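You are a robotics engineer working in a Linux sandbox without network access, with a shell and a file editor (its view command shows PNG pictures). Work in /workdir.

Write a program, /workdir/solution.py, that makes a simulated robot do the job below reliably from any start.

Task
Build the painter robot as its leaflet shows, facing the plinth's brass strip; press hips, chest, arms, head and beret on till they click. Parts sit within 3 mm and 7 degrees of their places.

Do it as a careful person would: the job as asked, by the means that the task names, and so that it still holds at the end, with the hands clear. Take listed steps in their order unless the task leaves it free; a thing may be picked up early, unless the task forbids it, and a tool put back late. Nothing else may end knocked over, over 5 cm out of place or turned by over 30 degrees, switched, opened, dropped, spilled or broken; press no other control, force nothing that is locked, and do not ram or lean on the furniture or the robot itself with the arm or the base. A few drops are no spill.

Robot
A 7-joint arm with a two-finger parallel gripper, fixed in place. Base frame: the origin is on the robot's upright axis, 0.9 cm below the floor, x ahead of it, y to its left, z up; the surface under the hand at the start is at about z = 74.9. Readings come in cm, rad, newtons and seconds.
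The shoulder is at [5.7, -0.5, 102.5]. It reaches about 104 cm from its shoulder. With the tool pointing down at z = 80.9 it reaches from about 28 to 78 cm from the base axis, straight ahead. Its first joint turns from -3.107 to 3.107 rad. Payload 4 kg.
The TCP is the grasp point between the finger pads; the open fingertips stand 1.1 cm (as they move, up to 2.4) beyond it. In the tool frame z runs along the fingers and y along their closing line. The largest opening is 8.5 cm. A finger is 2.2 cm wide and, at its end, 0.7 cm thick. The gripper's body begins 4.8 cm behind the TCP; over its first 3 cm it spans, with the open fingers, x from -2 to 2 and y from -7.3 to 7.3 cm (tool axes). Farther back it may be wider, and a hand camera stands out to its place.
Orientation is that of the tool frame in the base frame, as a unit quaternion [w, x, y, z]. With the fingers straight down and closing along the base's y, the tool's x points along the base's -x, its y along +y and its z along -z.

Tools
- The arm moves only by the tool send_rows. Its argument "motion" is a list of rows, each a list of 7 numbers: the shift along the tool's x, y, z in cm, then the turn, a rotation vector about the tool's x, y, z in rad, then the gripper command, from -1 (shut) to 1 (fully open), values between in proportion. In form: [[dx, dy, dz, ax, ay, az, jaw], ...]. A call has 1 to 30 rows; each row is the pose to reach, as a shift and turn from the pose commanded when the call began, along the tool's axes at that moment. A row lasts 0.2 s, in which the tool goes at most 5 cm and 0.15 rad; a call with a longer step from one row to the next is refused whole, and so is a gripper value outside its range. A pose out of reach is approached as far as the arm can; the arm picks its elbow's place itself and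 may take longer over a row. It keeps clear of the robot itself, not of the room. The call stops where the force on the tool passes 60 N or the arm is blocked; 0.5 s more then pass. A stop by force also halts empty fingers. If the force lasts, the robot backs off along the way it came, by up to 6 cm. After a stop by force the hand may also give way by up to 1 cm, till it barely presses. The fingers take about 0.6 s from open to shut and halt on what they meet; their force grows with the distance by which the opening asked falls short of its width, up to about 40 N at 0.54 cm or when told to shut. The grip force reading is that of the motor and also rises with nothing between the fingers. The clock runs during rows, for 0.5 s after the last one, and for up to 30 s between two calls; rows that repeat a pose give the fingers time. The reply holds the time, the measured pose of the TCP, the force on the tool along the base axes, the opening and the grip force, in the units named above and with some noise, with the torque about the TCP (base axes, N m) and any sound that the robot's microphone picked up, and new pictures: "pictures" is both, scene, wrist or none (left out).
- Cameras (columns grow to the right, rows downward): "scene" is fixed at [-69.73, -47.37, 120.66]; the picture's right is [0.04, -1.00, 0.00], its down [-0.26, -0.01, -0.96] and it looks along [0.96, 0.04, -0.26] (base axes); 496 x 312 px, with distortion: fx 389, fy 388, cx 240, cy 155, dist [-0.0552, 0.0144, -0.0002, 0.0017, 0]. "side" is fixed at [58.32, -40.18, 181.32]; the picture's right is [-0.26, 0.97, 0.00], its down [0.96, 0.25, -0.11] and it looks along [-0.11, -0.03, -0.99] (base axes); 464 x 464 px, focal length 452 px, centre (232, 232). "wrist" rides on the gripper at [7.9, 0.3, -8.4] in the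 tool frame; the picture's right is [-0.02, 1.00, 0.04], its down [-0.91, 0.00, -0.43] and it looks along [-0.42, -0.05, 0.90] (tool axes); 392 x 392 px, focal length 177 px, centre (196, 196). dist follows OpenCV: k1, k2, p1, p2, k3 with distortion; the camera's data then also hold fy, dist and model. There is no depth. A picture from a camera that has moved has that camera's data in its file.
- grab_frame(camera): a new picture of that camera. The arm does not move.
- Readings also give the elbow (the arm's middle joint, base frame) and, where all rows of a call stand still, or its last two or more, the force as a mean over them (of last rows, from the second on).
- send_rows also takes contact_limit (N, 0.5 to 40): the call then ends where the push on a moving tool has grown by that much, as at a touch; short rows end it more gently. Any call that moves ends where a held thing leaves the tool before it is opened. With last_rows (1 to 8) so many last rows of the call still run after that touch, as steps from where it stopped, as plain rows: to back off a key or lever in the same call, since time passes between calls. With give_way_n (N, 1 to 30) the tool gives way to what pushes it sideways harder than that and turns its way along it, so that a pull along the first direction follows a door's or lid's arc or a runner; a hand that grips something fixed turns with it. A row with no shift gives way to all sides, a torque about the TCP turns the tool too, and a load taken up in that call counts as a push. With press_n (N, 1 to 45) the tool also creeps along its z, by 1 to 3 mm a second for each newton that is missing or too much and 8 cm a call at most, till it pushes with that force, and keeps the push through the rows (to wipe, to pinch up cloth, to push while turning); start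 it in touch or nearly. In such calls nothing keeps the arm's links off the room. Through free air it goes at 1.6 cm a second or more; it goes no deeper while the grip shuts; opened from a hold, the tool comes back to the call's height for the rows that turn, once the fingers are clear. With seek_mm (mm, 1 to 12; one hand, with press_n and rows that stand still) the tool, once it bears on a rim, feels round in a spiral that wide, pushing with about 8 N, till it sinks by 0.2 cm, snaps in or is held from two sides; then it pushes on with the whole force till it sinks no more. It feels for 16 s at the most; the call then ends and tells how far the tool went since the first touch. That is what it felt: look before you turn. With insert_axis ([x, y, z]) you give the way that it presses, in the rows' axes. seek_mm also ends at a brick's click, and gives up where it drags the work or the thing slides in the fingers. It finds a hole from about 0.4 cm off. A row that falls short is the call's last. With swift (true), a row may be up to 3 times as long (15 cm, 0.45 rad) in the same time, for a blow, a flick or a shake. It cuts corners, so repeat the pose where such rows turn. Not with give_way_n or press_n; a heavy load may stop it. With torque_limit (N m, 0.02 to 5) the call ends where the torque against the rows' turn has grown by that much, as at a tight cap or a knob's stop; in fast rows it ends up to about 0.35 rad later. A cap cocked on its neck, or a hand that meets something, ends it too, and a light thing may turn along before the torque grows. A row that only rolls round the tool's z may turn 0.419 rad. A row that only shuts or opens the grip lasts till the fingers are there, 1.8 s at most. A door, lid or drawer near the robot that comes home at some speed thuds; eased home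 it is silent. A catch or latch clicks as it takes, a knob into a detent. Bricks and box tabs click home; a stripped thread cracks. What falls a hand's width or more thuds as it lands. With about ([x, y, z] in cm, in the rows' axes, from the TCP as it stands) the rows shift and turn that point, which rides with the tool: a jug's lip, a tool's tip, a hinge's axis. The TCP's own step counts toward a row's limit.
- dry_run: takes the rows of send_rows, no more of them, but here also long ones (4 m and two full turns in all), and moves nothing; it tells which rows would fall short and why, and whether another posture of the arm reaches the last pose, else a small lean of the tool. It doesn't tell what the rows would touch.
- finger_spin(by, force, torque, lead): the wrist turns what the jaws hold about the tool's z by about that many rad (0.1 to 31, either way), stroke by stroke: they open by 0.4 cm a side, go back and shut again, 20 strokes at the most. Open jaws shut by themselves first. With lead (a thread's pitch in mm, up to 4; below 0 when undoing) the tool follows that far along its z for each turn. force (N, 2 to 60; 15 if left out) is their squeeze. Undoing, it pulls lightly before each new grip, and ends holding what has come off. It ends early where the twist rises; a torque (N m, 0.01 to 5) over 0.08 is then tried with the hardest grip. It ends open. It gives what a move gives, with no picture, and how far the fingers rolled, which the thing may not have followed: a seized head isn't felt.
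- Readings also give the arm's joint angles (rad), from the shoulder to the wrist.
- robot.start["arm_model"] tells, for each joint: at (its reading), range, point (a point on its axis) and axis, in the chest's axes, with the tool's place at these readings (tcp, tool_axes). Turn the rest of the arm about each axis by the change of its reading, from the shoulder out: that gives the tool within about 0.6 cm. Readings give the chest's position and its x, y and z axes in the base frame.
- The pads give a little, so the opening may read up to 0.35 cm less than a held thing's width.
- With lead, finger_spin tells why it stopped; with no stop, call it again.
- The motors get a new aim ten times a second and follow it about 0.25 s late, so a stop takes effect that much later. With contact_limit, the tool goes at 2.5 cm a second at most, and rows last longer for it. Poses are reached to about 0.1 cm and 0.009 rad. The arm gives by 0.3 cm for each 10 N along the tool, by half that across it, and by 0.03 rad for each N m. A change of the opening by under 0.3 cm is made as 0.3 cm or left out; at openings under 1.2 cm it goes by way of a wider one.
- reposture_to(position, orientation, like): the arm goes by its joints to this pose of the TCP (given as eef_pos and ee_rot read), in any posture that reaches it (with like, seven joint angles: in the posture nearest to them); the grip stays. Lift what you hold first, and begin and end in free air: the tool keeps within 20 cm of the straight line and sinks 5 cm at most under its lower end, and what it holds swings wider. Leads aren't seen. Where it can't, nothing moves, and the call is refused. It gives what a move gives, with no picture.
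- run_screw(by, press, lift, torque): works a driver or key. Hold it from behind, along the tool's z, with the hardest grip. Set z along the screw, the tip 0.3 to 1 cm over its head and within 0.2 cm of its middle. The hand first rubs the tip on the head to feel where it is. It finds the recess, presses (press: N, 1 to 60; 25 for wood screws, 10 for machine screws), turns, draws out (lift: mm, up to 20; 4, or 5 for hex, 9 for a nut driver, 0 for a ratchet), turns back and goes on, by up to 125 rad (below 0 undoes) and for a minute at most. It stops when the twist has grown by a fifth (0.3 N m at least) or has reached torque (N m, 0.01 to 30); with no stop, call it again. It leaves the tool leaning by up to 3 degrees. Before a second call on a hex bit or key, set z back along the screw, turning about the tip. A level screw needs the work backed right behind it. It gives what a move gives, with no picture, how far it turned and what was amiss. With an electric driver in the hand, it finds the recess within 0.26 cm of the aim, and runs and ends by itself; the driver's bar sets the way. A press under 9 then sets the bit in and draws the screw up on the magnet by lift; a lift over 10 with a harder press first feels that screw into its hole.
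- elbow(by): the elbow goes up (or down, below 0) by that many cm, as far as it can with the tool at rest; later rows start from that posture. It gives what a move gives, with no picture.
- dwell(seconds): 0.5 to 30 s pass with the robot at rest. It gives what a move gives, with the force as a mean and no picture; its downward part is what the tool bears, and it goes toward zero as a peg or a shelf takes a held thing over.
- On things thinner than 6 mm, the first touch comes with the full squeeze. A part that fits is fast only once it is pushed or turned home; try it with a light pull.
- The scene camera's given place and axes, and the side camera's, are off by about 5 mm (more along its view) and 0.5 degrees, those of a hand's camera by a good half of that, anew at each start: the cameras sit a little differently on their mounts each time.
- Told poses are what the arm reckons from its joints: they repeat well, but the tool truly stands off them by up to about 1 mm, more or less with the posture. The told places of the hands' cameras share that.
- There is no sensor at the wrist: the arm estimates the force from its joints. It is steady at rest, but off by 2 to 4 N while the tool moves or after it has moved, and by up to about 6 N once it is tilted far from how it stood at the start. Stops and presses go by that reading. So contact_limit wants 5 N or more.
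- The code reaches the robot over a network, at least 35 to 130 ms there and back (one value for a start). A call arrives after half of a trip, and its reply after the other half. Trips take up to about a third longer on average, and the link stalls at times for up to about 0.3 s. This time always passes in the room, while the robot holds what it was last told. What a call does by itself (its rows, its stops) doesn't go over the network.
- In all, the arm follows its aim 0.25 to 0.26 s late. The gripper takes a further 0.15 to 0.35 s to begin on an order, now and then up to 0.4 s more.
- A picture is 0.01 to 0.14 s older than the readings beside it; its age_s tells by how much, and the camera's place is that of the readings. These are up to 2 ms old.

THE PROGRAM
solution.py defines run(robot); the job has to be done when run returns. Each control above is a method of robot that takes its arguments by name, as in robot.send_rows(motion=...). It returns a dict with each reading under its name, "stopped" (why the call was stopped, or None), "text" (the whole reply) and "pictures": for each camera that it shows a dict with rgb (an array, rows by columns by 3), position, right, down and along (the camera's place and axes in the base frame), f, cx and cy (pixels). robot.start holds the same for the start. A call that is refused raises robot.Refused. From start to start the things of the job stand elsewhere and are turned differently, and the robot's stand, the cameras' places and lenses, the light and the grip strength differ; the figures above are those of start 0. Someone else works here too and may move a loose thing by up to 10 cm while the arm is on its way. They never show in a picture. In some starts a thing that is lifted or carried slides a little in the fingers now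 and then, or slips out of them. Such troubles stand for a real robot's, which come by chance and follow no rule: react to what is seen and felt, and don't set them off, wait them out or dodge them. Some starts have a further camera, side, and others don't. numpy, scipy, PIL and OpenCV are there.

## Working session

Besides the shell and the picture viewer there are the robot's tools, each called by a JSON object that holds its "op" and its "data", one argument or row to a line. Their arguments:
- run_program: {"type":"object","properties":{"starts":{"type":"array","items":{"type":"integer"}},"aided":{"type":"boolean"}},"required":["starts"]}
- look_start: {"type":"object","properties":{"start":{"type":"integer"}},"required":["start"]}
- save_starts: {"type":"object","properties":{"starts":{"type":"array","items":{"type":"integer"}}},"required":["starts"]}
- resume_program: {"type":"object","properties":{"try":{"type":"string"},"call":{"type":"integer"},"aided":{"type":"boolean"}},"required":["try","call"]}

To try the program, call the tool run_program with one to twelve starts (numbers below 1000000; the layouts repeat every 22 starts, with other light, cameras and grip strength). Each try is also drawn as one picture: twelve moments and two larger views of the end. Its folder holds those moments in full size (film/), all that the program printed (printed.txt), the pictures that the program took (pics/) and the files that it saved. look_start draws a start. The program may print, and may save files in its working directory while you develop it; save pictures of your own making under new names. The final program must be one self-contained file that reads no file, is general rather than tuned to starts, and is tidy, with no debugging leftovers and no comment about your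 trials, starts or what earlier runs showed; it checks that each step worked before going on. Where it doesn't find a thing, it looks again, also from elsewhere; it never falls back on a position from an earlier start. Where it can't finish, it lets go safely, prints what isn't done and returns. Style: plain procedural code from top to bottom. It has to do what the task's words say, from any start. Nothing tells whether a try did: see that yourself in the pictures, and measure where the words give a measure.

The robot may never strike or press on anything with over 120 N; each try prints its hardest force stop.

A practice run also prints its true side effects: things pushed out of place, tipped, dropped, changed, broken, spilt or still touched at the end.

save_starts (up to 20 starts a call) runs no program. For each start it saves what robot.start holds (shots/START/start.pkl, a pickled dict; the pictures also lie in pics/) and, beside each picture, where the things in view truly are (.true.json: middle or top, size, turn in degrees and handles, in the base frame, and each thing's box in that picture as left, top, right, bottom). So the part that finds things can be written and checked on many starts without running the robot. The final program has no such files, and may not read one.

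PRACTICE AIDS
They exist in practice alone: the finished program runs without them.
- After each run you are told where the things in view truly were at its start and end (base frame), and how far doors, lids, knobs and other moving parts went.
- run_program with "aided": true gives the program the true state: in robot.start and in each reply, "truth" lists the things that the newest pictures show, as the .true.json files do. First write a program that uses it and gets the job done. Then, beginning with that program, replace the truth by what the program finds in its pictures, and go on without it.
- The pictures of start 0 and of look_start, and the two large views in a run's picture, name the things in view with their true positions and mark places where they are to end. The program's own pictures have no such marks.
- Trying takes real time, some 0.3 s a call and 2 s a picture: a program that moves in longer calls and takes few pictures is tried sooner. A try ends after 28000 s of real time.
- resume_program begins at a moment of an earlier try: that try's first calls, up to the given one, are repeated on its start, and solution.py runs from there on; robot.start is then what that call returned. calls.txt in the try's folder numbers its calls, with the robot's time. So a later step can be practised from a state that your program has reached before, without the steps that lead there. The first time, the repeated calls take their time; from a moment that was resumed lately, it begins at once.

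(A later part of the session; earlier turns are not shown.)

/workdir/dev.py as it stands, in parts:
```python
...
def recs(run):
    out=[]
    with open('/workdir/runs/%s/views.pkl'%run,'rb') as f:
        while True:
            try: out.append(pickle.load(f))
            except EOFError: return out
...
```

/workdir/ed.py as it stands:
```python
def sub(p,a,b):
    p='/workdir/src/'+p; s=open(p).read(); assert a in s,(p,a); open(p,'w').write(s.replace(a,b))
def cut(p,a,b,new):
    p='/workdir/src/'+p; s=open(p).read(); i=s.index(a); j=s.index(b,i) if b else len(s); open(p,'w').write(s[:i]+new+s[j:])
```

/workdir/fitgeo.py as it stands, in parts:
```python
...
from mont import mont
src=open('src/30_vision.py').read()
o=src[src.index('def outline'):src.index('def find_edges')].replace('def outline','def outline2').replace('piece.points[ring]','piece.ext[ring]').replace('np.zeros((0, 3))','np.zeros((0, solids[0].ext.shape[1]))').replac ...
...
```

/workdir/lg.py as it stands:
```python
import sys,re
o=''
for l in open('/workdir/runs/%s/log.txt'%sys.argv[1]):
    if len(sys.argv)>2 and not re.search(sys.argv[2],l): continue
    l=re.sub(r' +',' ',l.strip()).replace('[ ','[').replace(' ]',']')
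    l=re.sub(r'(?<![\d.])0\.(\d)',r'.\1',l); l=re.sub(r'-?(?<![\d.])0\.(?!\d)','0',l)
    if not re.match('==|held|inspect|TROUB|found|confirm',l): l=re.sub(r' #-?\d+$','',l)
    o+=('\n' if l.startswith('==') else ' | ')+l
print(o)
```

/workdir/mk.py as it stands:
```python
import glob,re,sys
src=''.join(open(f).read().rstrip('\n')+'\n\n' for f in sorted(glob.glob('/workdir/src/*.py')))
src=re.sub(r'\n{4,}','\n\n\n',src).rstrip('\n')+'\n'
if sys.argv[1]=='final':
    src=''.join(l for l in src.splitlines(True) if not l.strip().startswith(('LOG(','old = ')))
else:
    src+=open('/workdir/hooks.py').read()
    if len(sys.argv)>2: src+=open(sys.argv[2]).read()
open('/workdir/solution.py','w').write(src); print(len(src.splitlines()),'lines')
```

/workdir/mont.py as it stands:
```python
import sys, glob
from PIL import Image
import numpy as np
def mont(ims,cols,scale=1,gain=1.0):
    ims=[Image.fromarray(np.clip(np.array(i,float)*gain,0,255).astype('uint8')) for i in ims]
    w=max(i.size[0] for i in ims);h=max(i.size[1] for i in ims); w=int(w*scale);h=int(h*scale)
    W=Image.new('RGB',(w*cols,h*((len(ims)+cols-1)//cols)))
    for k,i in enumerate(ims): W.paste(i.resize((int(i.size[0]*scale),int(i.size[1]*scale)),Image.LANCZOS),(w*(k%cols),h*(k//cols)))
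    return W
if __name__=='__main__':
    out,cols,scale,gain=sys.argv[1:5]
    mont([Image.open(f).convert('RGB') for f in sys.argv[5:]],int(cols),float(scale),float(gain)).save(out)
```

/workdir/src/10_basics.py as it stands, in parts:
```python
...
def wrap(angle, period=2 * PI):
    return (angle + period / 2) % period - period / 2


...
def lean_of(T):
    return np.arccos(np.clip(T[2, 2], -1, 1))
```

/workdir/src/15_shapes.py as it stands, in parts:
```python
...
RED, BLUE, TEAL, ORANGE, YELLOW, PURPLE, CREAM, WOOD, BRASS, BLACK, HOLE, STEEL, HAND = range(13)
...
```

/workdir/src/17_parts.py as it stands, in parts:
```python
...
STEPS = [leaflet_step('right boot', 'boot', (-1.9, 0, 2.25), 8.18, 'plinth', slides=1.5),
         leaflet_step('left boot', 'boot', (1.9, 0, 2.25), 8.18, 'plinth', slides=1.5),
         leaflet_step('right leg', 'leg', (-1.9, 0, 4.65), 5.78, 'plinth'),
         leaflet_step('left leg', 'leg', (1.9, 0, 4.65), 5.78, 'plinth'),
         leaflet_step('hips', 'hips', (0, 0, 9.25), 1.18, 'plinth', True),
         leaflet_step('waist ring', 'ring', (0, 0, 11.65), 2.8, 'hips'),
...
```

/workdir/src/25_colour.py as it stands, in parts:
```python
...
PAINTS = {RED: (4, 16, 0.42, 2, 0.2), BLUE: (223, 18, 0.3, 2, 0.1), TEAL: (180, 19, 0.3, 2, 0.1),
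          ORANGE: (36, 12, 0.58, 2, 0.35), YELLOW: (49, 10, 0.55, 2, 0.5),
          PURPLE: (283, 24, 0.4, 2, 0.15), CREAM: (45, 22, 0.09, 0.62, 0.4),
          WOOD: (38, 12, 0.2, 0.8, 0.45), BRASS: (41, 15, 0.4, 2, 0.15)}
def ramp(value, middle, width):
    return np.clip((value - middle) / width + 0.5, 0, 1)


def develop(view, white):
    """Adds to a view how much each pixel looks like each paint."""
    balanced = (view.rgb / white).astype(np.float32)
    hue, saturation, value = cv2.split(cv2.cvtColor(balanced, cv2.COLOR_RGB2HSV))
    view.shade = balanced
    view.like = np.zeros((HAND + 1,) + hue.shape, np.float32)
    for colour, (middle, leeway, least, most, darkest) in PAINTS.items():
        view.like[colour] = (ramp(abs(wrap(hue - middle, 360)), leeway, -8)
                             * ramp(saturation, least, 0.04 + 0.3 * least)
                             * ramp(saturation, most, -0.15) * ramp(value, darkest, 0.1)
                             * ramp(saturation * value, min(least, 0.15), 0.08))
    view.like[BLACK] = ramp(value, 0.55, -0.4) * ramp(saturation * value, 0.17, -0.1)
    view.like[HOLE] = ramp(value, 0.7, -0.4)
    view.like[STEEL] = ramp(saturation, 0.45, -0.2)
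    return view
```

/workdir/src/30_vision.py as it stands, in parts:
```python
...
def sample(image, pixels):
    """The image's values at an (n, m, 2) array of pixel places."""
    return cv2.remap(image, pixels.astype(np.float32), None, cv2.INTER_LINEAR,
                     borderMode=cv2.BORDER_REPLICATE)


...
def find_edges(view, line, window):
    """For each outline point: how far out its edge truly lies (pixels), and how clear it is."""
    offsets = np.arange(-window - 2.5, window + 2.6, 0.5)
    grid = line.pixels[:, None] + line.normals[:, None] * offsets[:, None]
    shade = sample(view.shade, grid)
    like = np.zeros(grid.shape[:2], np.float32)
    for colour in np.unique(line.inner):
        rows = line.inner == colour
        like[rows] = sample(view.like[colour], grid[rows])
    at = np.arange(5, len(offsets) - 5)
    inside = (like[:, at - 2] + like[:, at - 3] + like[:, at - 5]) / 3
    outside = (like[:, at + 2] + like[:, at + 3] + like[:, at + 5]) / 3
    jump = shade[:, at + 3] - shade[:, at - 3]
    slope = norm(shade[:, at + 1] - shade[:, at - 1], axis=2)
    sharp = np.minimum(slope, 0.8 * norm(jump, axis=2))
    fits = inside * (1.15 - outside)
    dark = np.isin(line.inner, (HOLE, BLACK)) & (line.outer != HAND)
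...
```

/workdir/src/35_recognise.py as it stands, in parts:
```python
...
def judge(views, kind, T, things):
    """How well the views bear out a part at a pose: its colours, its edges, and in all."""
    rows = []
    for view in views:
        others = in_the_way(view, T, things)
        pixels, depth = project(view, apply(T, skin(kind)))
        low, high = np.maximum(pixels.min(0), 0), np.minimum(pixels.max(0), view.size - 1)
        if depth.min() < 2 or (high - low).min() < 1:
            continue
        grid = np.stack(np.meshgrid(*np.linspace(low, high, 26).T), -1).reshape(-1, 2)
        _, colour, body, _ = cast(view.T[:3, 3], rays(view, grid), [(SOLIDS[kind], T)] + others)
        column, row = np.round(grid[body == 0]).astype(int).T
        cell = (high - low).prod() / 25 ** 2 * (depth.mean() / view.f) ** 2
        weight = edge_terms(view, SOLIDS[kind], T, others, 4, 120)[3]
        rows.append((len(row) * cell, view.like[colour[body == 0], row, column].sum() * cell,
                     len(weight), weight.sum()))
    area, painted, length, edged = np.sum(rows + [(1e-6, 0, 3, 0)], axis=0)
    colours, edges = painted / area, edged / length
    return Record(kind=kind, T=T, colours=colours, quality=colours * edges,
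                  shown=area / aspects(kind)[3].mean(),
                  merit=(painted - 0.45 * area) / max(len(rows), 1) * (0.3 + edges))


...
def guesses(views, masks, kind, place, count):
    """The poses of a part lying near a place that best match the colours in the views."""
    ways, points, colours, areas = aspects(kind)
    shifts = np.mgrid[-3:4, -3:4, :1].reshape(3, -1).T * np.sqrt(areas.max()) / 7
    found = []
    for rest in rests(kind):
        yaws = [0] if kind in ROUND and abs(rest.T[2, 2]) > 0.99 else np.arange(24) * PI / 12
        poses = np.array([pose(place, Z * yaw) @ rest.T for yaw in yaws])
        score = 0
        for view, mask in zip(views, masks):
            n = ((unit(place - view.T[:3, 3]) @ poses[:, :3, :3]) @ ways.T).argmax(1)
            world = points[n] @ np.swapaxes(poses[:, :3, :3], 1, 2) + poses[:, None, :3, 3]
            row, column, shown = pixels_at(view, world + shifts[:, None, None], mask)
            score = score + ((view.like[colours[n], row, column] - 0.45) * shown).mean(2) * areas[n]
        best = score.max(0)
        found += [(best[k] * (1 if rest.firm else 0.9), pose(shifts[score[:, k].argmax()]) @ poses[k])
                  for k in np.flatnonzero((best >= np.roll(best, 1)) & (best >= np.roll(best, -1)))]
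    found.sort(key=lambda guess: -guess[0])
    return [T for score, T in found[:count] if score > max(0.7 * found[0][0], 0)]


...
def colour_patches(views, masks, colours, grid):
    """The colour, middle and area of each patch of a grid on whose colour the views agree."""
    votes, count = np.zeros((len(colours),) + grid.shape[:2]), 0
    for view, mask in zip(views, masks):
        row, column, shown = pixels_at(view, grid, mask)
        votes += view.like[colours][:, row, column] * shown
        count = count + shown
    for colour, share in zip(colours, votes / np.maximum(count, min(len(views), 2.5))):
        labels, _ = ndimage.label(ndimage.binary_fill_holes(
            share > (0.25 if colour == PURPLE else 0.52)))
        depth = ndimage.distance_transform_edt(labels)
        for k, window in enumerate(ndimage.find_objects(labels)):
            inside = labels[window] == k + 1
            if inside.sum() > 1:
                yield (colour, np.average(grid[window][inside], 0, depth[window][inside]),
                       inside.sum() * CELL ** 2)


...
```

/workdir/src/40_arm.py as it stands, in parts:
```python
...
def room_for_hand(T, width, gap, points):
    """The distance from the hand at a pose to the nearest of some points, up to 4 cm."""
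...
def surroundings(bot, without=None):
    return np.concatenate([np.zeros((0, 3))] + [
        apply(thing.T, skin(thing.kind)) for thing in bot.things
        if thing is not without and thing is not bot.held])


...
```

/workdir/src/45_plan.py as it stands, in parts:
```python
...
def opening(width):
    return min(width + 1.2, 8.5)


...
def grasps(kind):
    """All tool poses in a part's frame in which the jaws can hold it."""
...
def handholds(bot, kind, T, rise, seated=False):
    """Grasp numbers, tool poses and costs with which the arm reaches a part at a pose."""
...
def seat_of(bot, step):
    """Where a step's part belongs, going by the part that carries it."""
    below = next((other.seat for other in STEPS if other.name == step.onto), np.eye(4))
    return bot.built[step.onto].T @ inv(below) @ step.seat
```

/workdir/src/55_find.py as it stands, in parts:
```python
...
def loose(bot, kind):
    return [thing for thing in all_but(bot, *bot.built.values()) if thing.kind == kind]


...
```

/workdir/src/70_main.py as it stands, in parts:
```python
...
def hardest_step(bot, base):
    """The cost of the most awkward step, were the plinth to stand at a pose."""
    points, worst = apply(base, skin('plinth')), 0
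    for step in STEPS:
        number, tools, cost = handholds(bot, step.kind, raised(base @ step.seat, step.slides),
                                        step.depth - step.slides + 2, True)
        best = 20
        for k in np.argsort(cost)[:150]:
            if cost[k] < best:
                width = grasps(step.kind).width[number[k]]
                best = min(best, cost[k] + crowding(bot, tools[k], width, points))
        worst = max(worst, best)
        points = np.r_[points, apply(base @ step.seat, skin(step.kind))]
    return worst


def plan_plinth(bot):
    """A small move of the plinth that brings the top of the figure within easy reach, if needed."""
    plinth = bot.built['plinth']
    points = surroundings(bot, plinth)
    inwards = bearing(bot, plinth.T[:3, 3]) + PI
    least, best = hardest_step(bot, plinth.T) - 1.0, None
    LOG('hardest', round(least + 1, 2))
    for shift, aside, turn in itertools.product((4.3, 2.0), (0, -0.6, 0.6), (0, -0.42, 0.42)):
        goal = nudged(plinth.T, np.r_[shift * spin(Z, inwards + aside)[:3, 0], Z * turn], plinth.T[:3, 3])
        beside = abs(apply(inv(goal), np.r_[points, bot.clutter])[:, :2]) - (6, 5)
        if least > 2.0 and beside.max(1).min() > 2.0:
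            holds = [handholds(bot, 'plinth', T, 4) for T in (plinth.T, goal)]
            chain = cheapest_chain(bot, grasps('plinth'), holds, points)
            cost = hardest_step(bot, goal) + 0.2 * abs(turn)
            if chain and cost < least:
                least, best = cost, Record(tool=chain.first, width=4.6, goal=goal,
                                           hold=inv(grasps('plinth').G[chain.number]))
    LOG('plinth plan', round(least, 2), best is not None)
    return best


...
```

```bash
cd /workdir && python - <<'E'
from ed import *
sub('70_main.py',"np.argsort(cost)[:150]","np.argsort(cost)")
cut('25_colour.py',"    view.shade = balanced",None,'''    like = np.zeros((HAND + 1,) + hue.shape, np.float32)
    for colour, (middle, leeway, least, most, darkest) in PAINTS.items():
        like[colour] = (ramp(abs(wrap(hue - middle, 360)), leeway, -8)
                        * ramp(saturation, least, 0.04 + 0.3 * least)
                        * ramp(saturation, most, -0.15) * ramp(value, darkest, 0.1)
                        * ramp(saturation * value, min(least, 0.15), 0.08))
    like[BLACK] = ramp(value, 0.55, -0.4) * ramp(saturation * value, 0.17, -0.1)
    like[HOLE] = ramp(value, 0.7, -0.4)
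    like[STEEL] = ramp(saturation, 0.45, -0.2)
    view.shade, view.like = balanced, np.round(255 * like).astype(np.uint8)
    return view
''')
sub('25_colour.py','looks like each paint."""','looks like each paint, from 0 to 255."""')
sub('30_vision.py',"sample(view.like[colour], grid[rows])","sample(view.like[colour], grid[rows]) / 255")
sub('35_recognise.py',"""        rows.append((len(row) * cell, view.like[colour[body == 0], row, column].sum() * cell,
                     len(weight), weight.sum()))""","""        like = view.like[colour[body == 0], row, column] / 255
        rows.append((len(like) * cell, like.sum() * cell, len(weight), weight.sum()))""")
sub('35_recognise.py',"""            score = score + ((view.like[colours[n], row, column] - 0.45) * shown).mean(2) * areas[n]""","""            like = view.like[colours[n], row, column] / 255
            score = score + ((like - 0.45) * shown).mean(2) * areas[n]""")
sub('35_recognise.py',"view.like[colours][:, row, column] * shown","view.like[colours][:, row, column] * shown / 255")
E
(OMP_NUM_THREADS=1 python tplan.py 2 7 10 12 > /tmp/a.txt 2>&1 & OMP_NUM_THREADS=1 python tplan.py 11 16 19 > /tmp/b.txt 2>&1; wait; cat /tmp/a.txt /tmp/b.txt | sed 's/plinth plan//; s/hardest//' | paste - - - | sed -E 's/ (boot|leg|brush|ring|pot|beret|collar)[0-9.]+\([0-9]+,[0-9]+\) / /g'); python mk.py dev; (while true; do free -m | sed -n 2p; sleep 20; done > /tmp/mem.txt &) ; echo
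```

```text
 2.23	 1.23 False	2 8s hips11.0(40,50)(0,0) chest10.2(50,40)(0,0) fist4.3(0,0) palm5.7(10,10)
 3.15	 2.15 False	7 31s hips10.4(40,50) chest10.2(50,40)(0,0) fist10.3(20,20)(0,0) palm5.7(10,10) pot3.9(10,10)
 2.75	 1.75 False	10 5s hips13.5(0,0)(50,40) chest17.5(20,20)(50,40)(0,0) fist4.4(0,0) palm4.8(10,10) pot3.5(10,10) brush2.4(10,10)
 2.27	 1.27 False	12 5s hips15.1(10,10)(40,50)(0,0) chest16.3(0,0)(40,50)(0,0) fist4.7(10,10) palm4.4(0,0) head1.6(10,10) pot3.2(10,10)
 20.0	 19.0 False	11 21s boot9.9(10,10)(10,10) leg1.9(10,10) hips12.7(40,50)(10,10) chest10.4(50,40)(10,10) fist4.1(0,0) palm99.0FAIL head3.8(20,20) pot7.0(30,30) brush1.9(10,10)
 4.7	 3.7 False	16 16s boot4.4(10,10) hips9.2(50,40) chest16.5(0,0)(50,40) palm12.0(0,0)(20,20) head2.2(10,10) pot6.7(20,20) brush2.1(10,10)
 3.28	 2.28 False	19 13s hips11.8(40,50)(0,0) chest16.0(0,0)(50,40)(0,0) head3.2(20,20) pot6.3(20,20) brush1.4(10,10)
1821 lines
```

{"op": "run_program", "data": {
  "starts": [13,20,22,33,38,42],
  "aided": true
}}

```text
start 13: the program ran to its end; ended at 1302 s after 661 calls; force stops 0; side effects: none; picture: runs/019_start13/film.png
truly, at the start (base frame, cm): maquette plinth middle [46.2, 20.5, 78.8], turned 82.0 degrees; robot boot middle [48.8, 31.4, 74.8], turned -126.0 degrees; robot leg middle [35.1, 5.6, 75.9], turned -129.0 degrees; robot boot middle [49.9, 51.0, 74.8], turned 85.0 degrees; robot leg middle [51.2, 5.3, 75.9], turned 45.0 degrees; ribbed waist ring middle [64.7, 7.4, 74.4], turned -90.0 degrees; robot collar middle [60.3, 22.6, 74.1], turned -45.0 degrees; tiny paint pot middle [57.8, 10.7, 74.8], turned 70.0 degrees; tiny paintbrush middle [48.5, 58.2, 77.8], turned -131.0 degrees; robot hip block middle [65.8, 28.8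, 75.4], turned -8.0 degrees; robot chest middle [61.7, 45.6, 75.7], turned 58.0 degrees; robot arm with a fist middle [46.1, -2.2, 74.6], turned 121.0 degrees; robot arm with a flat hand middle [39.3, -8.3, 74.6], turned -93.0 degrees; robot head middle [54.7, -7.7, 76.0], turned -87.0 degrees; robot beret middle [38.6, 42.0, 74.7], turned 79.0 degrees
truly, at the end (base frame, cm): maquette plinth middle [46.2, 20.5, 78.8], turned 82.0 degrees; robot boot middle [47.1, 22.2, 77.0], turned 82.0 degrees; robot leg middle [46.2, 22.3, 80.5], turned -52.0 degrees; robot boot middle [46.6, 18.5, 77.0], turned 84.0 degrees; robot leg middle [45.7, 18.6, 80.5], turned 118.0 degrees; ribbed waist ring middle [46.0, 20.5, 86.0], turned 8.0 degrees; robot collar middle [45.9, 20.4, 92.5], turned -23.0 degrees; tiny paint pot middle [52.2, 24.0, 92.0], turned 31.0 degrees; tiny paintbrush middle [50.7, 15.6, 94.0], turned -39.0 degrees; robot hip block middle [45.9, 20.5, 85.4], turned 82.0 degrees; robot chest middle [45.9, 20.5, 90.5], turned 82.0 degrees; robot arm with a fist middle [48.0, 15.9, 91.0], turned 84.0 degrees; robot arm with a flat hand middle [49.5, 24.4, 91.0], turned 83.0 degrees; robot head middle [45.9, 20.5, 95.4], turned 83.0 degrees; robot beret middle [45.9, 20.5, 98.1], turned 102.0 degrees; leaflet middle [82.6, 29.1, 86.9], turned -94.0 degrees
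brush: the brush slipped from the fingers
brush: the arm did not reach a pose
the arm did not reach a pose
Not done: []

start 20: the program ran to its end; ended at 1169 s after 627 calls; force stops 0; side effects: none; picture: runs/019_start20/film.png
truly, at the start (base frame, cm): maquette plinth middle [55.1, -22.3, 79.0], turned -27.0 degrees; robot boot middle [46.0, -6.3, 75.0], turned -99.0 degrees; robot leg middle [25.4, -24.3, 76.1], turned -120.0 degrees; robot boot middle [55.2, -12.2, 75.0], turned -55.0 degrees; robot leg middle [35.9, -24.1, 76.1], turned 5.0 degrees; ribbed waist ring middle [33.7, -20.1, 74.6], turned 65.0 degrees; robot collar middle [19.5, -31.9, 74.3], turned -162.0 degrees; tiny paint pot middle [40.2, -52.5, 75.0], turned 167.0 degrees; tiny paintbrush middle [59.2, 4.5, 77.6], turned -96.0 degrees; robot hip block middle [49.7, -40.4, 76.4], turned -52.0 degrees; robot chest middle [68.8, -15.7, 75.9], turned 112.0 degrees; robot arm with a fist middle [42.4, -43.5, 74.8], turned -104.0 degrees; robot arm with a flat hand middle [33.0, -31.1, 74.8], turned 132.0 degrees; robot head middle [64.9, -6.5, 76.2], turned -142.0 degrees; robot beret middle [45.2, -13.9, 74.9], turned 45.0 degrees; mini lamp middle [22.4, -60.0, 76.0], turned -148.0 degrees
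truly, at the end (base frame, cm): maquette plinth middle [55.1, -22.3, 79.0], turned -27.0 degrees; robot boot middle [53.1, -22.1, 77.2], turned -28.0 degrees; robot leg middle [53.5, -21.3, 80.7], turned -94.0 degrees; robot boot middle [56.4, -23.8, 77.2], turned -26.0 degrees; robot leg middle [56.9, -23.0, 80.7], turned 44.0 degrees; ribbed waist ring middle [55.2, -22.1, 86.2], turned 72.0 degrees; robot collar middle [55.1, -22.1, 92.8], turned -156.0 degrees; tiny paint pot middle [56.5, -29.2, 92.3], turned 105.0 degrees; tiny paintbrush middle [49.0, -25.1, 94.3], turned -103.0 degrees; robot hip block middle [55.2, -22.1, 85.6], turned -27.0 degrees; robot chest middle [55.2, -22.1, 90.8], turned -26.0 degrees; robot arm with a fist middle [50.2, -22.6, 91.3], turned -26.0 degrees; robot arm with a flat hand middle [57.7, -26.7, 91.3], turned -26.0 degrees; robot head middle [55.2, -22.1, 95.7], turned -26.0 degrees; robot beret middle [55.2, -22.1, 98.4], turned -58.0 degrees; leaflet middle [66.9, -47.9, 87.1], turned -134.0 degrees
right boot: the boot has moved
hips: the hips slipped from the fingers
Not done: []

start 22: the program ran to its end; ended at 1001 s after 530 calls; force stops 0; side effects: none; picture: runs/019_start22/film.png
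truly, at the start (base frame, cm): maquette plinth middle [49.5, -40.8, 79.6], turned -29.0 degrees; robot boot middle [63.1, -40.4, 75.5], turned -100.0 degrees; robot leg middle [25.1, -40.6, 76.6], turned 122.0 degrees; robot boot middle [43.6, -69.6, 75.5], turned -78.0 degrees; robot leg middle [32.1, -58.9, 76.6], turned -128.0 degrees; ribbed waist ring middle [40.8, -35.2, 75.1], turned -178.0 degrees; robot collar middle [27.6, -46.1, 74.8], turned 83.0 degrees; tiny paint pot middle [58.3, -14.4, 75.5], turned -105.0 degrees; tiny paintbrush middle [58.5, -22.2, 78.5], turned 137.0 degrees; robot hip block middle [57.8, -33.9, 76.1], turned 36.0 degrees; robot chest middle [76.8, -30.2, 76.4], turned -121.0 degrees; robot arm with a fist middle [52.3, -26.7, 75.3], turned 107.0 degrees; robot arm with a flat hand middle [24.6, -50.6, 75.3], turned 33.0 degrees; robot head middle [71.6, -11.3, 76.7], turned 129.0 degrees; robot beret middle [34.6, -48.2, 75.4], turned 10.0 degrees; brush stand middle [58.5, -22.2, 75.3], turned 49.0 degrees
truly, at the end (base frame, cm): maquette plinth middle [49.5, -40.8, 79.6], turned -29.0 degrees; robot boot middle [47.5, -40.5, 77.7], turned -29.0 degrees; robot leg middle [48.0, -39.7, 81.2], turned 151.0 degrees; robot boot middle [50.8, -42.4, 77.7], turned -29.0 degrees; robot leg middle [51.3, -41.5, 81.2], turned -14.0 degrees; ribbed waist ring middle [49.7, -40.6, 86.8], turned -135.0 degrees; robot collar middle [27.6, -46.1, 74.8], turned 83.0 degrees; tiny paint pot middle [58.3, -14.4, 75.5], turned -105.0 degrees; tiny paintbrush middle [58.5, -22.2, 78.5], turned 137.0 degrees; robot hip block middle [49.6, -40.6, 86.2], turned -29.0 degrees; robot chest middle [49.6, -40.6, 91.3], turned -29.0 degrees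; robot arm with a fist middle [44.6, -40.8, 91.8], turned -29.0 degrees; robot arm with a flat hand middle [51.9, -45.3, 91.8], turned -29.0 degrees; robot head middle [71.6, -11.3, 76.7], turned 129.0 degrees; robot beret middle [34.6, -48.2, 75.4], turned 10.0 degrees; brush stand middle [58.5, -22.2, 75.3], turned 49.0 degrees
collar: no grip on the collar leads to its place
collar: no grip on the collar leads to its place
collar: no grip on the collar leads to its place
collar: no grip on the collar leads to its place
collar: no grip on the collar leads to its place
collar: no grip on the collar leads to its place
collar: no grip on the collar leads to its place
collar: no grip on the collar leads to its place
collar: no grip on the collar leads to its place
collar: no grip on the collar leads to its place
collar: no grip on the collar leads to its place
collar: no grip on the collar leads to its place
Stopped: the collar would not go on.
Not done: ['collar', 'head', 'beret', 'paint pot', 'brush']

start 33: the program ran to its end; ended at 810 s after 419 calls; force stops 0; side effects: none; picture: runs/019_start33/film.png
truly, at the start (base frame, cm): maquette plinth middle [66.7, -39.4, 79.9], turned -37.0 degrees; robot boot middle [53.2, -21.2, 75.8], turned 1.0 degrees; robot leg middle [44.9, -36.6, 76.9], turned 102.0 degrees; robot boot middle [72.7, -28.1, 75.8], turned -178.0 degrees; robot leg middle [47.0, -17.0, 76.9], turned 38.0 degrees; ribbed waist ring middle [52.3, -55.1, 75.4], turned -131.0 degrees; robot collar middle [49.3, -50.8, 75.1], turned 41.0 degrees; tiny paint pot middle [76.3, -33.8, 75.8], turned 130.0 degrees; tiny paintbrush middle [63.1, -22.1, 78.8], turned -21.0 degrees; robot hip block middle [42.5, -48.7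, 76.4], turned -83.0 degrees; robot chest middle [81.4, -21.3, 76.7], turned -153.0 degrees; robot arm with a fist middle [54.4, -33.6, 75.6], turned -54.0 degrees; robot arm with a flat hand middle [32.8, -39.2, 75.6], turned -112.0 degrees; robot head middle [55.8, -9.9, 77.0], turned -143.0 degrees; robot beret middle [45.9, -25.7, 75.7], turned 14.0 degrees; brush stand middle [63.1, -22.1, 75.6], turned 33.0 degrees
truly, at the end (base frame, cm): maquette plinth middle [66.7, -39.4, 79.9], turned -37.0 degrees; robot boot middle [64.8, -38.9, 78.0], turned -34.0 degrees; robot leg middle [68.4, -40.3, 81.5], turned 98.0 degrees; robot boot middle [67.8, -41.1, 78.0], turned -36.0 degrees; robot leg middle [65.3, -38.0, 81.5], turned 101.0 degrees; ribbed waist ring middle [66.9, -39.2, 87.1], turned -35.0 degrees; robot collar middle [49.3, -50.8, 75.1], turned 41.0 degrees; tiny paint pot middle [76.3, -33.8, 75.8], turned 130.0 degrees; tiny paintbrush middle [63.1, -22.1, 78.8], turned -21.0 degrees; robot hip block middle [66.9, -39.2, 86.5], turned -37.0 degrees; robot chest middle [66.9, -39.2, 91.6], turned -37.0 degrees; robot arm with a fist middle [54.4, -33.6, 75.6], turned -54.0 degrees; robot arm with a flat hand middle [32.8, -39.2, 75.6], turned -112.0 degrees; robot head middle [55.8, -9.9, 77.0], turned -143.0 degrees; robot beret middle [45.9, -25.7, 75.7], turned 14.0 degrees; brush stand middle [63.1, -22.1, 75.6], turned 33.0 degrees
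arm with the fist: no grip on the arm with the fist leads to its place
arm with the fist: no grip on the arm with the fist leads to its place
arm with the fist: no grip on the arm with the fist leads to its place
arm with the fist: no grip on the arm with the fist leads to its place
arm with the fist: no grip on the arm with the fist leads to its place
arm with the fist: no grip on the arm with the fist leads to its place
arm with the fist: no grip on the arm with the fist leads to its place
arm with the fist: no grip on the arm with the fist leads to its place
arm with the fist: no grip on the arm with the fist leads to its place
arm with the fist: no grip on the arm with the fist leads to its place
arm with the fist: no grip on the arm with the fist leads to its place
arm with the fist: no grip on the arm with the fist leads to its place
Stopped: the arm with the fist would not go on.
Not done: ['arm with the fist', 'arm with the flat hand', 'collar', 'head', 'beret', 'paint pot', 'brush']

start 38: the program ran to its end; ended at 836 s after 429 calls; force stops 0; side effects: none; picture: runs/019_start38/film.png
truly, at the start (base frame, cm): maquette plinth middle [74.9, -4.6, 80.0], turned 36.0 degrees; robot boot middle [30.6, -17.6, 76.0], turned 42.0 degrees; robot leg middle [42.2, -6.6, 77.1], turned 125.0 degrees; robot boot middle [46.5, -37.6, 76.0], turned -36.0 degrees; robot leg middle [49.2, -16.4, 77.1], turned 10.0 degrees; ribbed waist ring middle [65.6, -14.1, 75.6], turned -164.0 degrees; robot collar middle [19.4, -23.0, 75.3], turned 45.0 degrees; tiny paint pot middle [56.7, -32.8, 76.0], turned 135.0 degrees; tiny paintbrush middle [69.8, 4.7, 79.0], turned 42.0 degrees; robot hip block middle [65.6, 13.8, 76.6], turned -176.0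 degrees; robot chest middle [55.7, -10.7, 76.9], turned 125.0 degrees; robot arm with a fist middle [53.4, -23.5, 75.8], turned 141.0 degrees; robot arm with a flat hand middle [29.0, -29.5, 75.8], turned 32.0 degrees; robot head middle [37.7, -26.4, 77.2], turned 102.0 degrees; robot beret middle [46.5, -21.2, 75.9], turned -131.0 degrees; brush stand middle [69.8, 4.7, 75.8], turned 42.0 degrees
truly, at the end (base frame, cm): maquette plinth middle [74.9, -4.6, 80.0], turned 36.0 degrees; robot boot middle [73.7, -6.3, 78.2], turned 35.0 degrees; robot leg middle [76.2, -3.3, 81.7], turned -37.0 degrees; robot boot middle [76.8, -4.1, 78.2], turned 36.0 degrees; robot leg middle [73.1, -5.5, 81.7], turned 1.0 degrees; ribbed waist ring middle [74.7, -4.4, 87.2], turned -72.0 degrees; robot collar middle [19.4, -23.0, 75.3], turned 45.0 degrees; tiny paint pot middle [56.7, -32.8, 76.0], turned 135.0 degrees; tiny paintbrush middle [69.8, 4.7, 79.0], turned 42.0 degrees; robot hip block middle [74.7, -4.4, 86.6], turned 36.0 degrees; robot chest middle [74.7, -4.4, 91.7], turned 36.0 degrees; robot arm with a fist middle [53.4, -23.5, 75.8], turned 141.0 degrees; robot arm with a flat hand middle [29.0, -29.5, 75.8], turned 32.0 degrees; robot head middle [37.7, -26.4, 77.2], turned 102.0 degrees; robot beret middle [46.5, -21.2, 75.9], turned -131.0 degrees; brush stand middle [69.8, 4.7, 75.8], turned 42.0 degrees
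chest: the chest slipped from the fingers
arm with the fist: no grip on the arm with the fist leads to its place
arm with the fist: no grip on the arm with the fist leads to its place
arm with the fist: no grip on the arm with the fist leads to its place
arm with the fist: no grip on the arm with the fist leads to its place
arm with the fist: no grip on the arm with the fist leads to its place
arm with the fist: no grip on the arm with the fist leads to its place
arm with the fist: no grip on the arm with the fist leads to its place
arm with the fist: no grip on the arm with the fist leads to its place
arm with the fist: no grip on the arm with the fist leads to its place
arm with the fist: no grip on the arm with the fist leads to its place
arm with the fist: no grip on the arm with the fist leads to its place
arm with the fist: no grip on the arm with the fist leads to its place
Stopped: the arm with the fist would not go on.
Not done: ['arm with the fist', 'arm with the flat hand', 'collar', 'head', 'beret', 'paint pot', 'brush']

start 42: the program ran to its end; ended at 954 s after 484 calls; force stops 0; side effects: none; picture: runs/019_start42/film.png
truly, at the start (base frame, cm): maquette plinth middle [55.1, -22.3, 79.4], turned -27.0 degrees; robot boot middle [46.0, -6.3, 75.3], turned -99.0 degrees; robot leg middle [25.4, -24.3, 76.4], turned -120.0 degrees; robot boot middle [55.2, -12.2, 75.3], turned -55.0 degrees; robot leg middle [35.9, -24.1, 76.4], turned 5.0 degrees; ribbed waist ring middle [33.7, -20.1, 74.9], turned 65.0 degrees; robot collar middle [19.5, -31.9, 74.6], turned -162.0 degrees; tiny paint pot middle [40.2, -52.5, 75.3], turned 167.0 degrees; tiny paintbrush middle [59.2, 4.5, 77.9], turned -96.0 degrees; robot hip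 block middle [49.7, -40.4, 76.7], turned -52.0 degrees; robot chest middle [68.8, -15.7, 76.2], turned 112.0 degrees; robot arm with a fist middle [42.4, -43.5, 75.1], turned -104.0 degrees; robot arm with a flat hand middle [33.0, -31.1, 75.1], turned 132.0 degrees; robot head middle [64.9, -6.5, 76.5], turned -142.0 degrees; robot beret middle [45.2, -13.9, 75.2], turned 45.0 degrees; leaflet middle [66.9, -47.9, 87.4], turned -134.0 degrees
truly, at the end (base frame, cm): maquette plinth middle [55.1, -22.3, 79.4], turned -27.0 degrees; robot boot middle [53.1, -22.1, 77.5], turned -27.0 degrees; robot leg middle [53.5, -21.3, 81.0], turned -93.0 degrees; robot boot middle [56.5, -23.8, 77.5], turned -27.0 degrees; robot leg middle [56.9, -23.0, 81.0], turned 46.0 degrees; ribbed waist ring middle [55.2, -22.1, 86.6], turned 74.0 degrees; robot collar middle [19.5, -31.9, 74.6], turned -162.0 degrees; tiny paint pot middle [40.2, -52.5, 75.3], turned 167.0 degrees; tiny paintbrush middle [59.2, 4.5, 77.9], turned -96.0 degrees; robot hip block middle [55.2, -22.1, 86.0], turned -27.0 degrees; robot chest middle [55.2, -22.1, 91.1], turned -26.0 degrees; robot arm with a fist middle [50.1, -22.6, 91.6], turned -26.0 degrees; robot arm with a flat hand middle [57.7, -26.7, 91.6], turned -26.0 degrees; robot head middle [64.9, -6.5, 76.5], turned -142.0 degrees; robot beret middle [45.2, -13.9, 75.2], turned 45.0 degrees; mini lamp middle [22.4, -60.0, 76.3], turned -148.0 degrees
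collar: no grip on the collar leads to its place
collar: no grip on the collar leads to its place
collar: no grip on the collar leads to its place
collar: no grip on the collar leads to its place
collar: no grip on the collar leads to its place
collar: no grip on the collar leads to its place
collar: no grip on the collar leads to its place
collar: no grip on the collar leads to its place
collar: no grip on the collar leads to its place
collar: no grip on the collar leads to its place
collar: no grip on the collar leads to its place
collar: no grip on the collar leads to its place
Stopped: the collar would not go on.
Not done: ['collar', 'head', 'beret', 'paint pot', 'brush']
```

```bash
cd /workdir; sort -k3 -n /tmp/mem.txt | tail -1; tail -qn1 runs/019*/log.txt; python lg.py 019_start13 '==|held|touch|seek|down|press|inspect|TROU|off|gripped|plan' | tail -11 | cut -c1-900; cat > v.py <<'E'
from dev import *
for run,i in (('019_start22',9),('019_start42',9),('019_start33',7),('019_start38',7)):
    R=recs(run); b=Record(**R[-1]['bot']); st=STEPS[i]; th=loose(b,st.kind)[0]
    pts=surroundings(b,th)
    for T,rise,seated in ((th.T,4,False),(seat_of(b,st),st.depth+2,True)):
        n,tl,c=handholds(b,st.kind,T,rise,seated)
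        w=grasps(st.kind).width
        print(run,seated,len(n),max([room_for_hand(t,w[k],opening(w[k]),pts) for k,t in zip(n,tl)],default=None),lean_of(T))
E
OMP_NUM_THREADS=1 python v.py
```

```text
Mem:            3984        1698        1919          13         596        2286
end real 1178 cpu 64 calls 662 [[0.065, 0.004], [0.116, 0.006]] #187
end real 1122 cpu 66 calls 628 [[0.063, 0.004], [0.109, 0.007]] #182
end real 860 cpu 62 calls 531 [[0.06, 0.005], [0.103, 0.008]] #160
end real 719 cpu 64 calls 420 [[0.064, 0.004], [0.102, 0.006]] #134
end real 747 cpu 63 calls 430 [[0.063, 0.005], [0.102, 0.008]] #137
end real 811 cpu 59 calls 485 [[0.065, 0.004], [0.102, 0.007]] #149
== chest 630.3 #97 | plan False 1.0 10.0 tilts .7 .87 | gripped .99 [-.02 .01 -.01] bias [-.08 0 .05] [.002 -.009 -.001] | held [.07 .02 .06] [.002 .016 .003] .83 chest q.78 E(-.03 -.08 -.03 y0 t1) #103
== chest 673.4 #103 | plan True 4.2 .2 tilts .0 .0 | gripped 4.19 [-.01 .03 .02] bias [-.01 .01 .05] [-.001 .005 -.001] | held [-.04 .01 .02] [-.001 -.009 -.003] .63 chest q.70 E(.07 -.10 -.11 y0 t1) #109 | touch False .84 [.03 -.06] [-2.1 -2.8 -.2] | down True .04 [-1.4 0 .9] | press [0 -.02 -.17] [-4.6 -3.8 19.5] True | inspect [-.02 -.03 -.09] [-.007 .002 .001] .93 chest q.73 E(.00 -.05 -.03 y0 t0) #111
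== arm with the fist 728.3 #111 | plan True 1.6 4.5 tilts .0 .0 | gripped 1.58 [.01 .08 .02] bias [-.06 .01 .07] [-.002 -.002 -.001] | held [.07 -.05 -.12] [0 -.004 -.001] .6 fist q.73 E(.11 -.14 .05 y0 t0) #117 | touch False .89 [.04 .02] [-1.1 .9 -1.] | down True .18 [-1.7 -.1 .4] | inspect [0 .03 .1] [.066 -.001 .01] .92 fist q.74 E(.05 -.12 -.03 y0 t-0) #119 | press [-.05 -.05 -.13] [-4.3 -3.2 19.7] True | inspect [.03 .02 -.02] [.006 -.004 .024] .92 fist q.75 E(.00 -.03 .01 y0 t1) #121
== arm with the flat hand 798.7 #121 | plan True 1.6 5.1 tilts .0 .0 | gripped 1.58 [-.04 .05 -.02] bias [-.03 0 .03] [.001 .003 -.002] | held [-.09 .01 .1] [.001 -.022 -.001] .52 palm q.73 E(.04 -.03 -.16 y-0 t1) #127 | touch True .41 [.04 .02] [0 -.1 -.8] | held [.05 -.06 -.03] [-.001 .019 -.003] .55 palm q.73 E(.07 -.02 -.19 y0 t0) #128 | touch True .25 [.02 -.01] [-.3 .2 -1.5] | seek .97 [.1 -.08] it sank and bears again, or is held from t [-.5 .4 .4] | down True .1 [-.6 .2 0] | inspect [-.01 -.03 .12] [.053 0 -.009] .92 palm q.68 E(.03 -.10 .02 y0 t-2) #130 | press [-.03 .02 -.14] [-6.3 -5.1 22.9] True | inspect [.01 0 -.05] [-.002 .002 -.008] .91 palm q.73 E(-.03 -.09 .01 y0 t0) #132
== collar 889.9 #132 | plan True 3.5 3.3 tilts .0 .0 | gripped 3.46 [-.01 .02 .02] bias [-.01 .01 -.08] [0 -.087 0] | held [.1 .03 -.18] [0 -.064 0] .81 collar q.84 E(.07 .02 .11 y0 t4) #138 | touch False .9 [.03 .01] [.4 2.6 .8] | down True .13 [-.4 .8 .5] | inspect [-.08 -.02 .06] [.019 .017 -.019] .94 collar q.78 E(.07 -.04 .12 y0 t1) #140
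== head 941.2 #140 | plan True 4.0 6.5 tilts .01 .0 | gripped 3.99 [-.03 .03 .01] bias [-.04 0 0] [.003 -.029 -.002] | held [.06 .01 0] [.001 .059 .002] .5 head q.57 E(.08 -.12 -.11 y-1 t2) #146 | touch True .44 [.05 .02] [-.3 .2 -.7] | held [-.01 -.03 .01] [0 .018 -.002] .4 head q.57 E(-.00 -.13 -.14 y-1 t-2) #147 | touch True .23 [0 .16] [.3 .5 -1.1] | seek .72 [-.19 .17] [5.2 2.4 5.9] | down True .51 [-.3 -.6 -1.] | press [-.02 -.01 -.51] [-2.9 -4.8 23.3] True | inspect [.04 .01 -.05] [-.002 .02 -.012] .92 head q.69 E(.08 -.12 -.05 y-1 t-1) #149
== beret 1026.7 #149 | plan True 4.9 2.8 tilts .0 .0 | gripped 4.95 [-.04 .06 -.07] bias [.05 .01 -.08] [0 -.01 0] | held [-.02 -.04 .06] [.002 .011 0] .77 beret q.91 E(.06 -.03 .05 y0 t1) #155 | touch False .66 [0 -.05] [.7 .1 2.7] | down True .07 [1. -.1 -1.1] | press [-.02 .03 -.17] [-.5 -2.3 16.] True | off [-.07 -.06 -.27] [-.001 .001 0] [-.204 .625 -1.211 1.445 .588 1.475 .424] | inspect [.01 .02 .03] [.02 -.003 -.031] .99 beret q.86 E(.07 -.03 .16 y0 t1) #157
== paint pot 1076.9 #157 | plan True 2.2 2.1 tilts .0 .0 | gripped 2.21 [-.1 .05 .02] bias [-.03 .02 -.02] [-.004 -.027 0] | held [-.06 0 .09] [.001 .001 0] .08 pot q.48 E(-.03 -.07 -.14 y0 t0) #163 | touch False .74 [-.05 .03] [.1 -.1 2.5] | down True -.11 [-.1 .1 .3] | inspect [.02 .09 .04] [.014 .015 .029] .77 pot q.51 E(-.02 -.07 .07 y0 t1) #165
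== brush 1127.3 #165 | plan True 1.3 1.9 tilts .17 .17 | gripped 1.32 [-.03 -.03 -.02] bias [.04 -.02 .09] [.003 .028 0] | TROUBLE the brush slipped from the fingers [54.6 30.5 25.2] #170
== brush 1163.2 #170 | off [-.13 -.06 .15] [.003 0 .003] [.648 .463 -.504 2.068 .991 .955 -1.941] | plan True 1.3 11.4 tilts .86 .7 | gripped 1.29 [0 .03 -.01] bias [-.11 0 .06] [.002 -.042 -.001] | off [-8.13 2.64 -2.34] [-.396 .555 .414] [.518 .717 .278 .904 -.038 2.047 -1.164] | TROUBLE the arm did not reach a pose [47. 15.1 32.7] #178 | off [11.23 -23.14 -24.48] [.917 .544 -2.624] [.51 .562 .01 1.262 .054 1.826 -1.15] | held [-.01 .01 .04] [-.001 .004 0] .46 brush q.59 E(.05 .01 -.15 y0 t-0) #179
== brush 1242.2 #179 | plan True 1.3 10.9 tilts .86 .7 | gripped 1.29 [-.02 .03 .03] bias [-.16 0 .14] [.002 -.054 -.001] | held [.08 -.01 0] [.003 .02 -.002] .24 brush q.52 E(.07 -.09 .03 y0 t1) #185 | touch False .97 [.02 0] [1.7 2. 0] | down True -.04 [.6 1.5 .8] | inspect [.1 .08 .03] [0 -.008 .009] .88 brush q.61 E(.00 -.01 .08 y0 t1) #187
019_start22 False 522 4.0 3.1413596158424393
019_start22 True 2712 0.43000000000038074 0.0009313926128551357
019_start42 False 434 4.0 3.1414172738995414
019_start42 True 3030 0.43000000000037986 0.00016997151587530858
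019_start33 False 180 3.781263948104456 0.00010146212478870184
019_start33 True 10 0.2500000000003748 0.0016107437615659659
019_start38 False 173 3.8110618852433524 0.00025686293334937376
019_start38 True 42 0.25000000000038525 0.0011110897680795054
```

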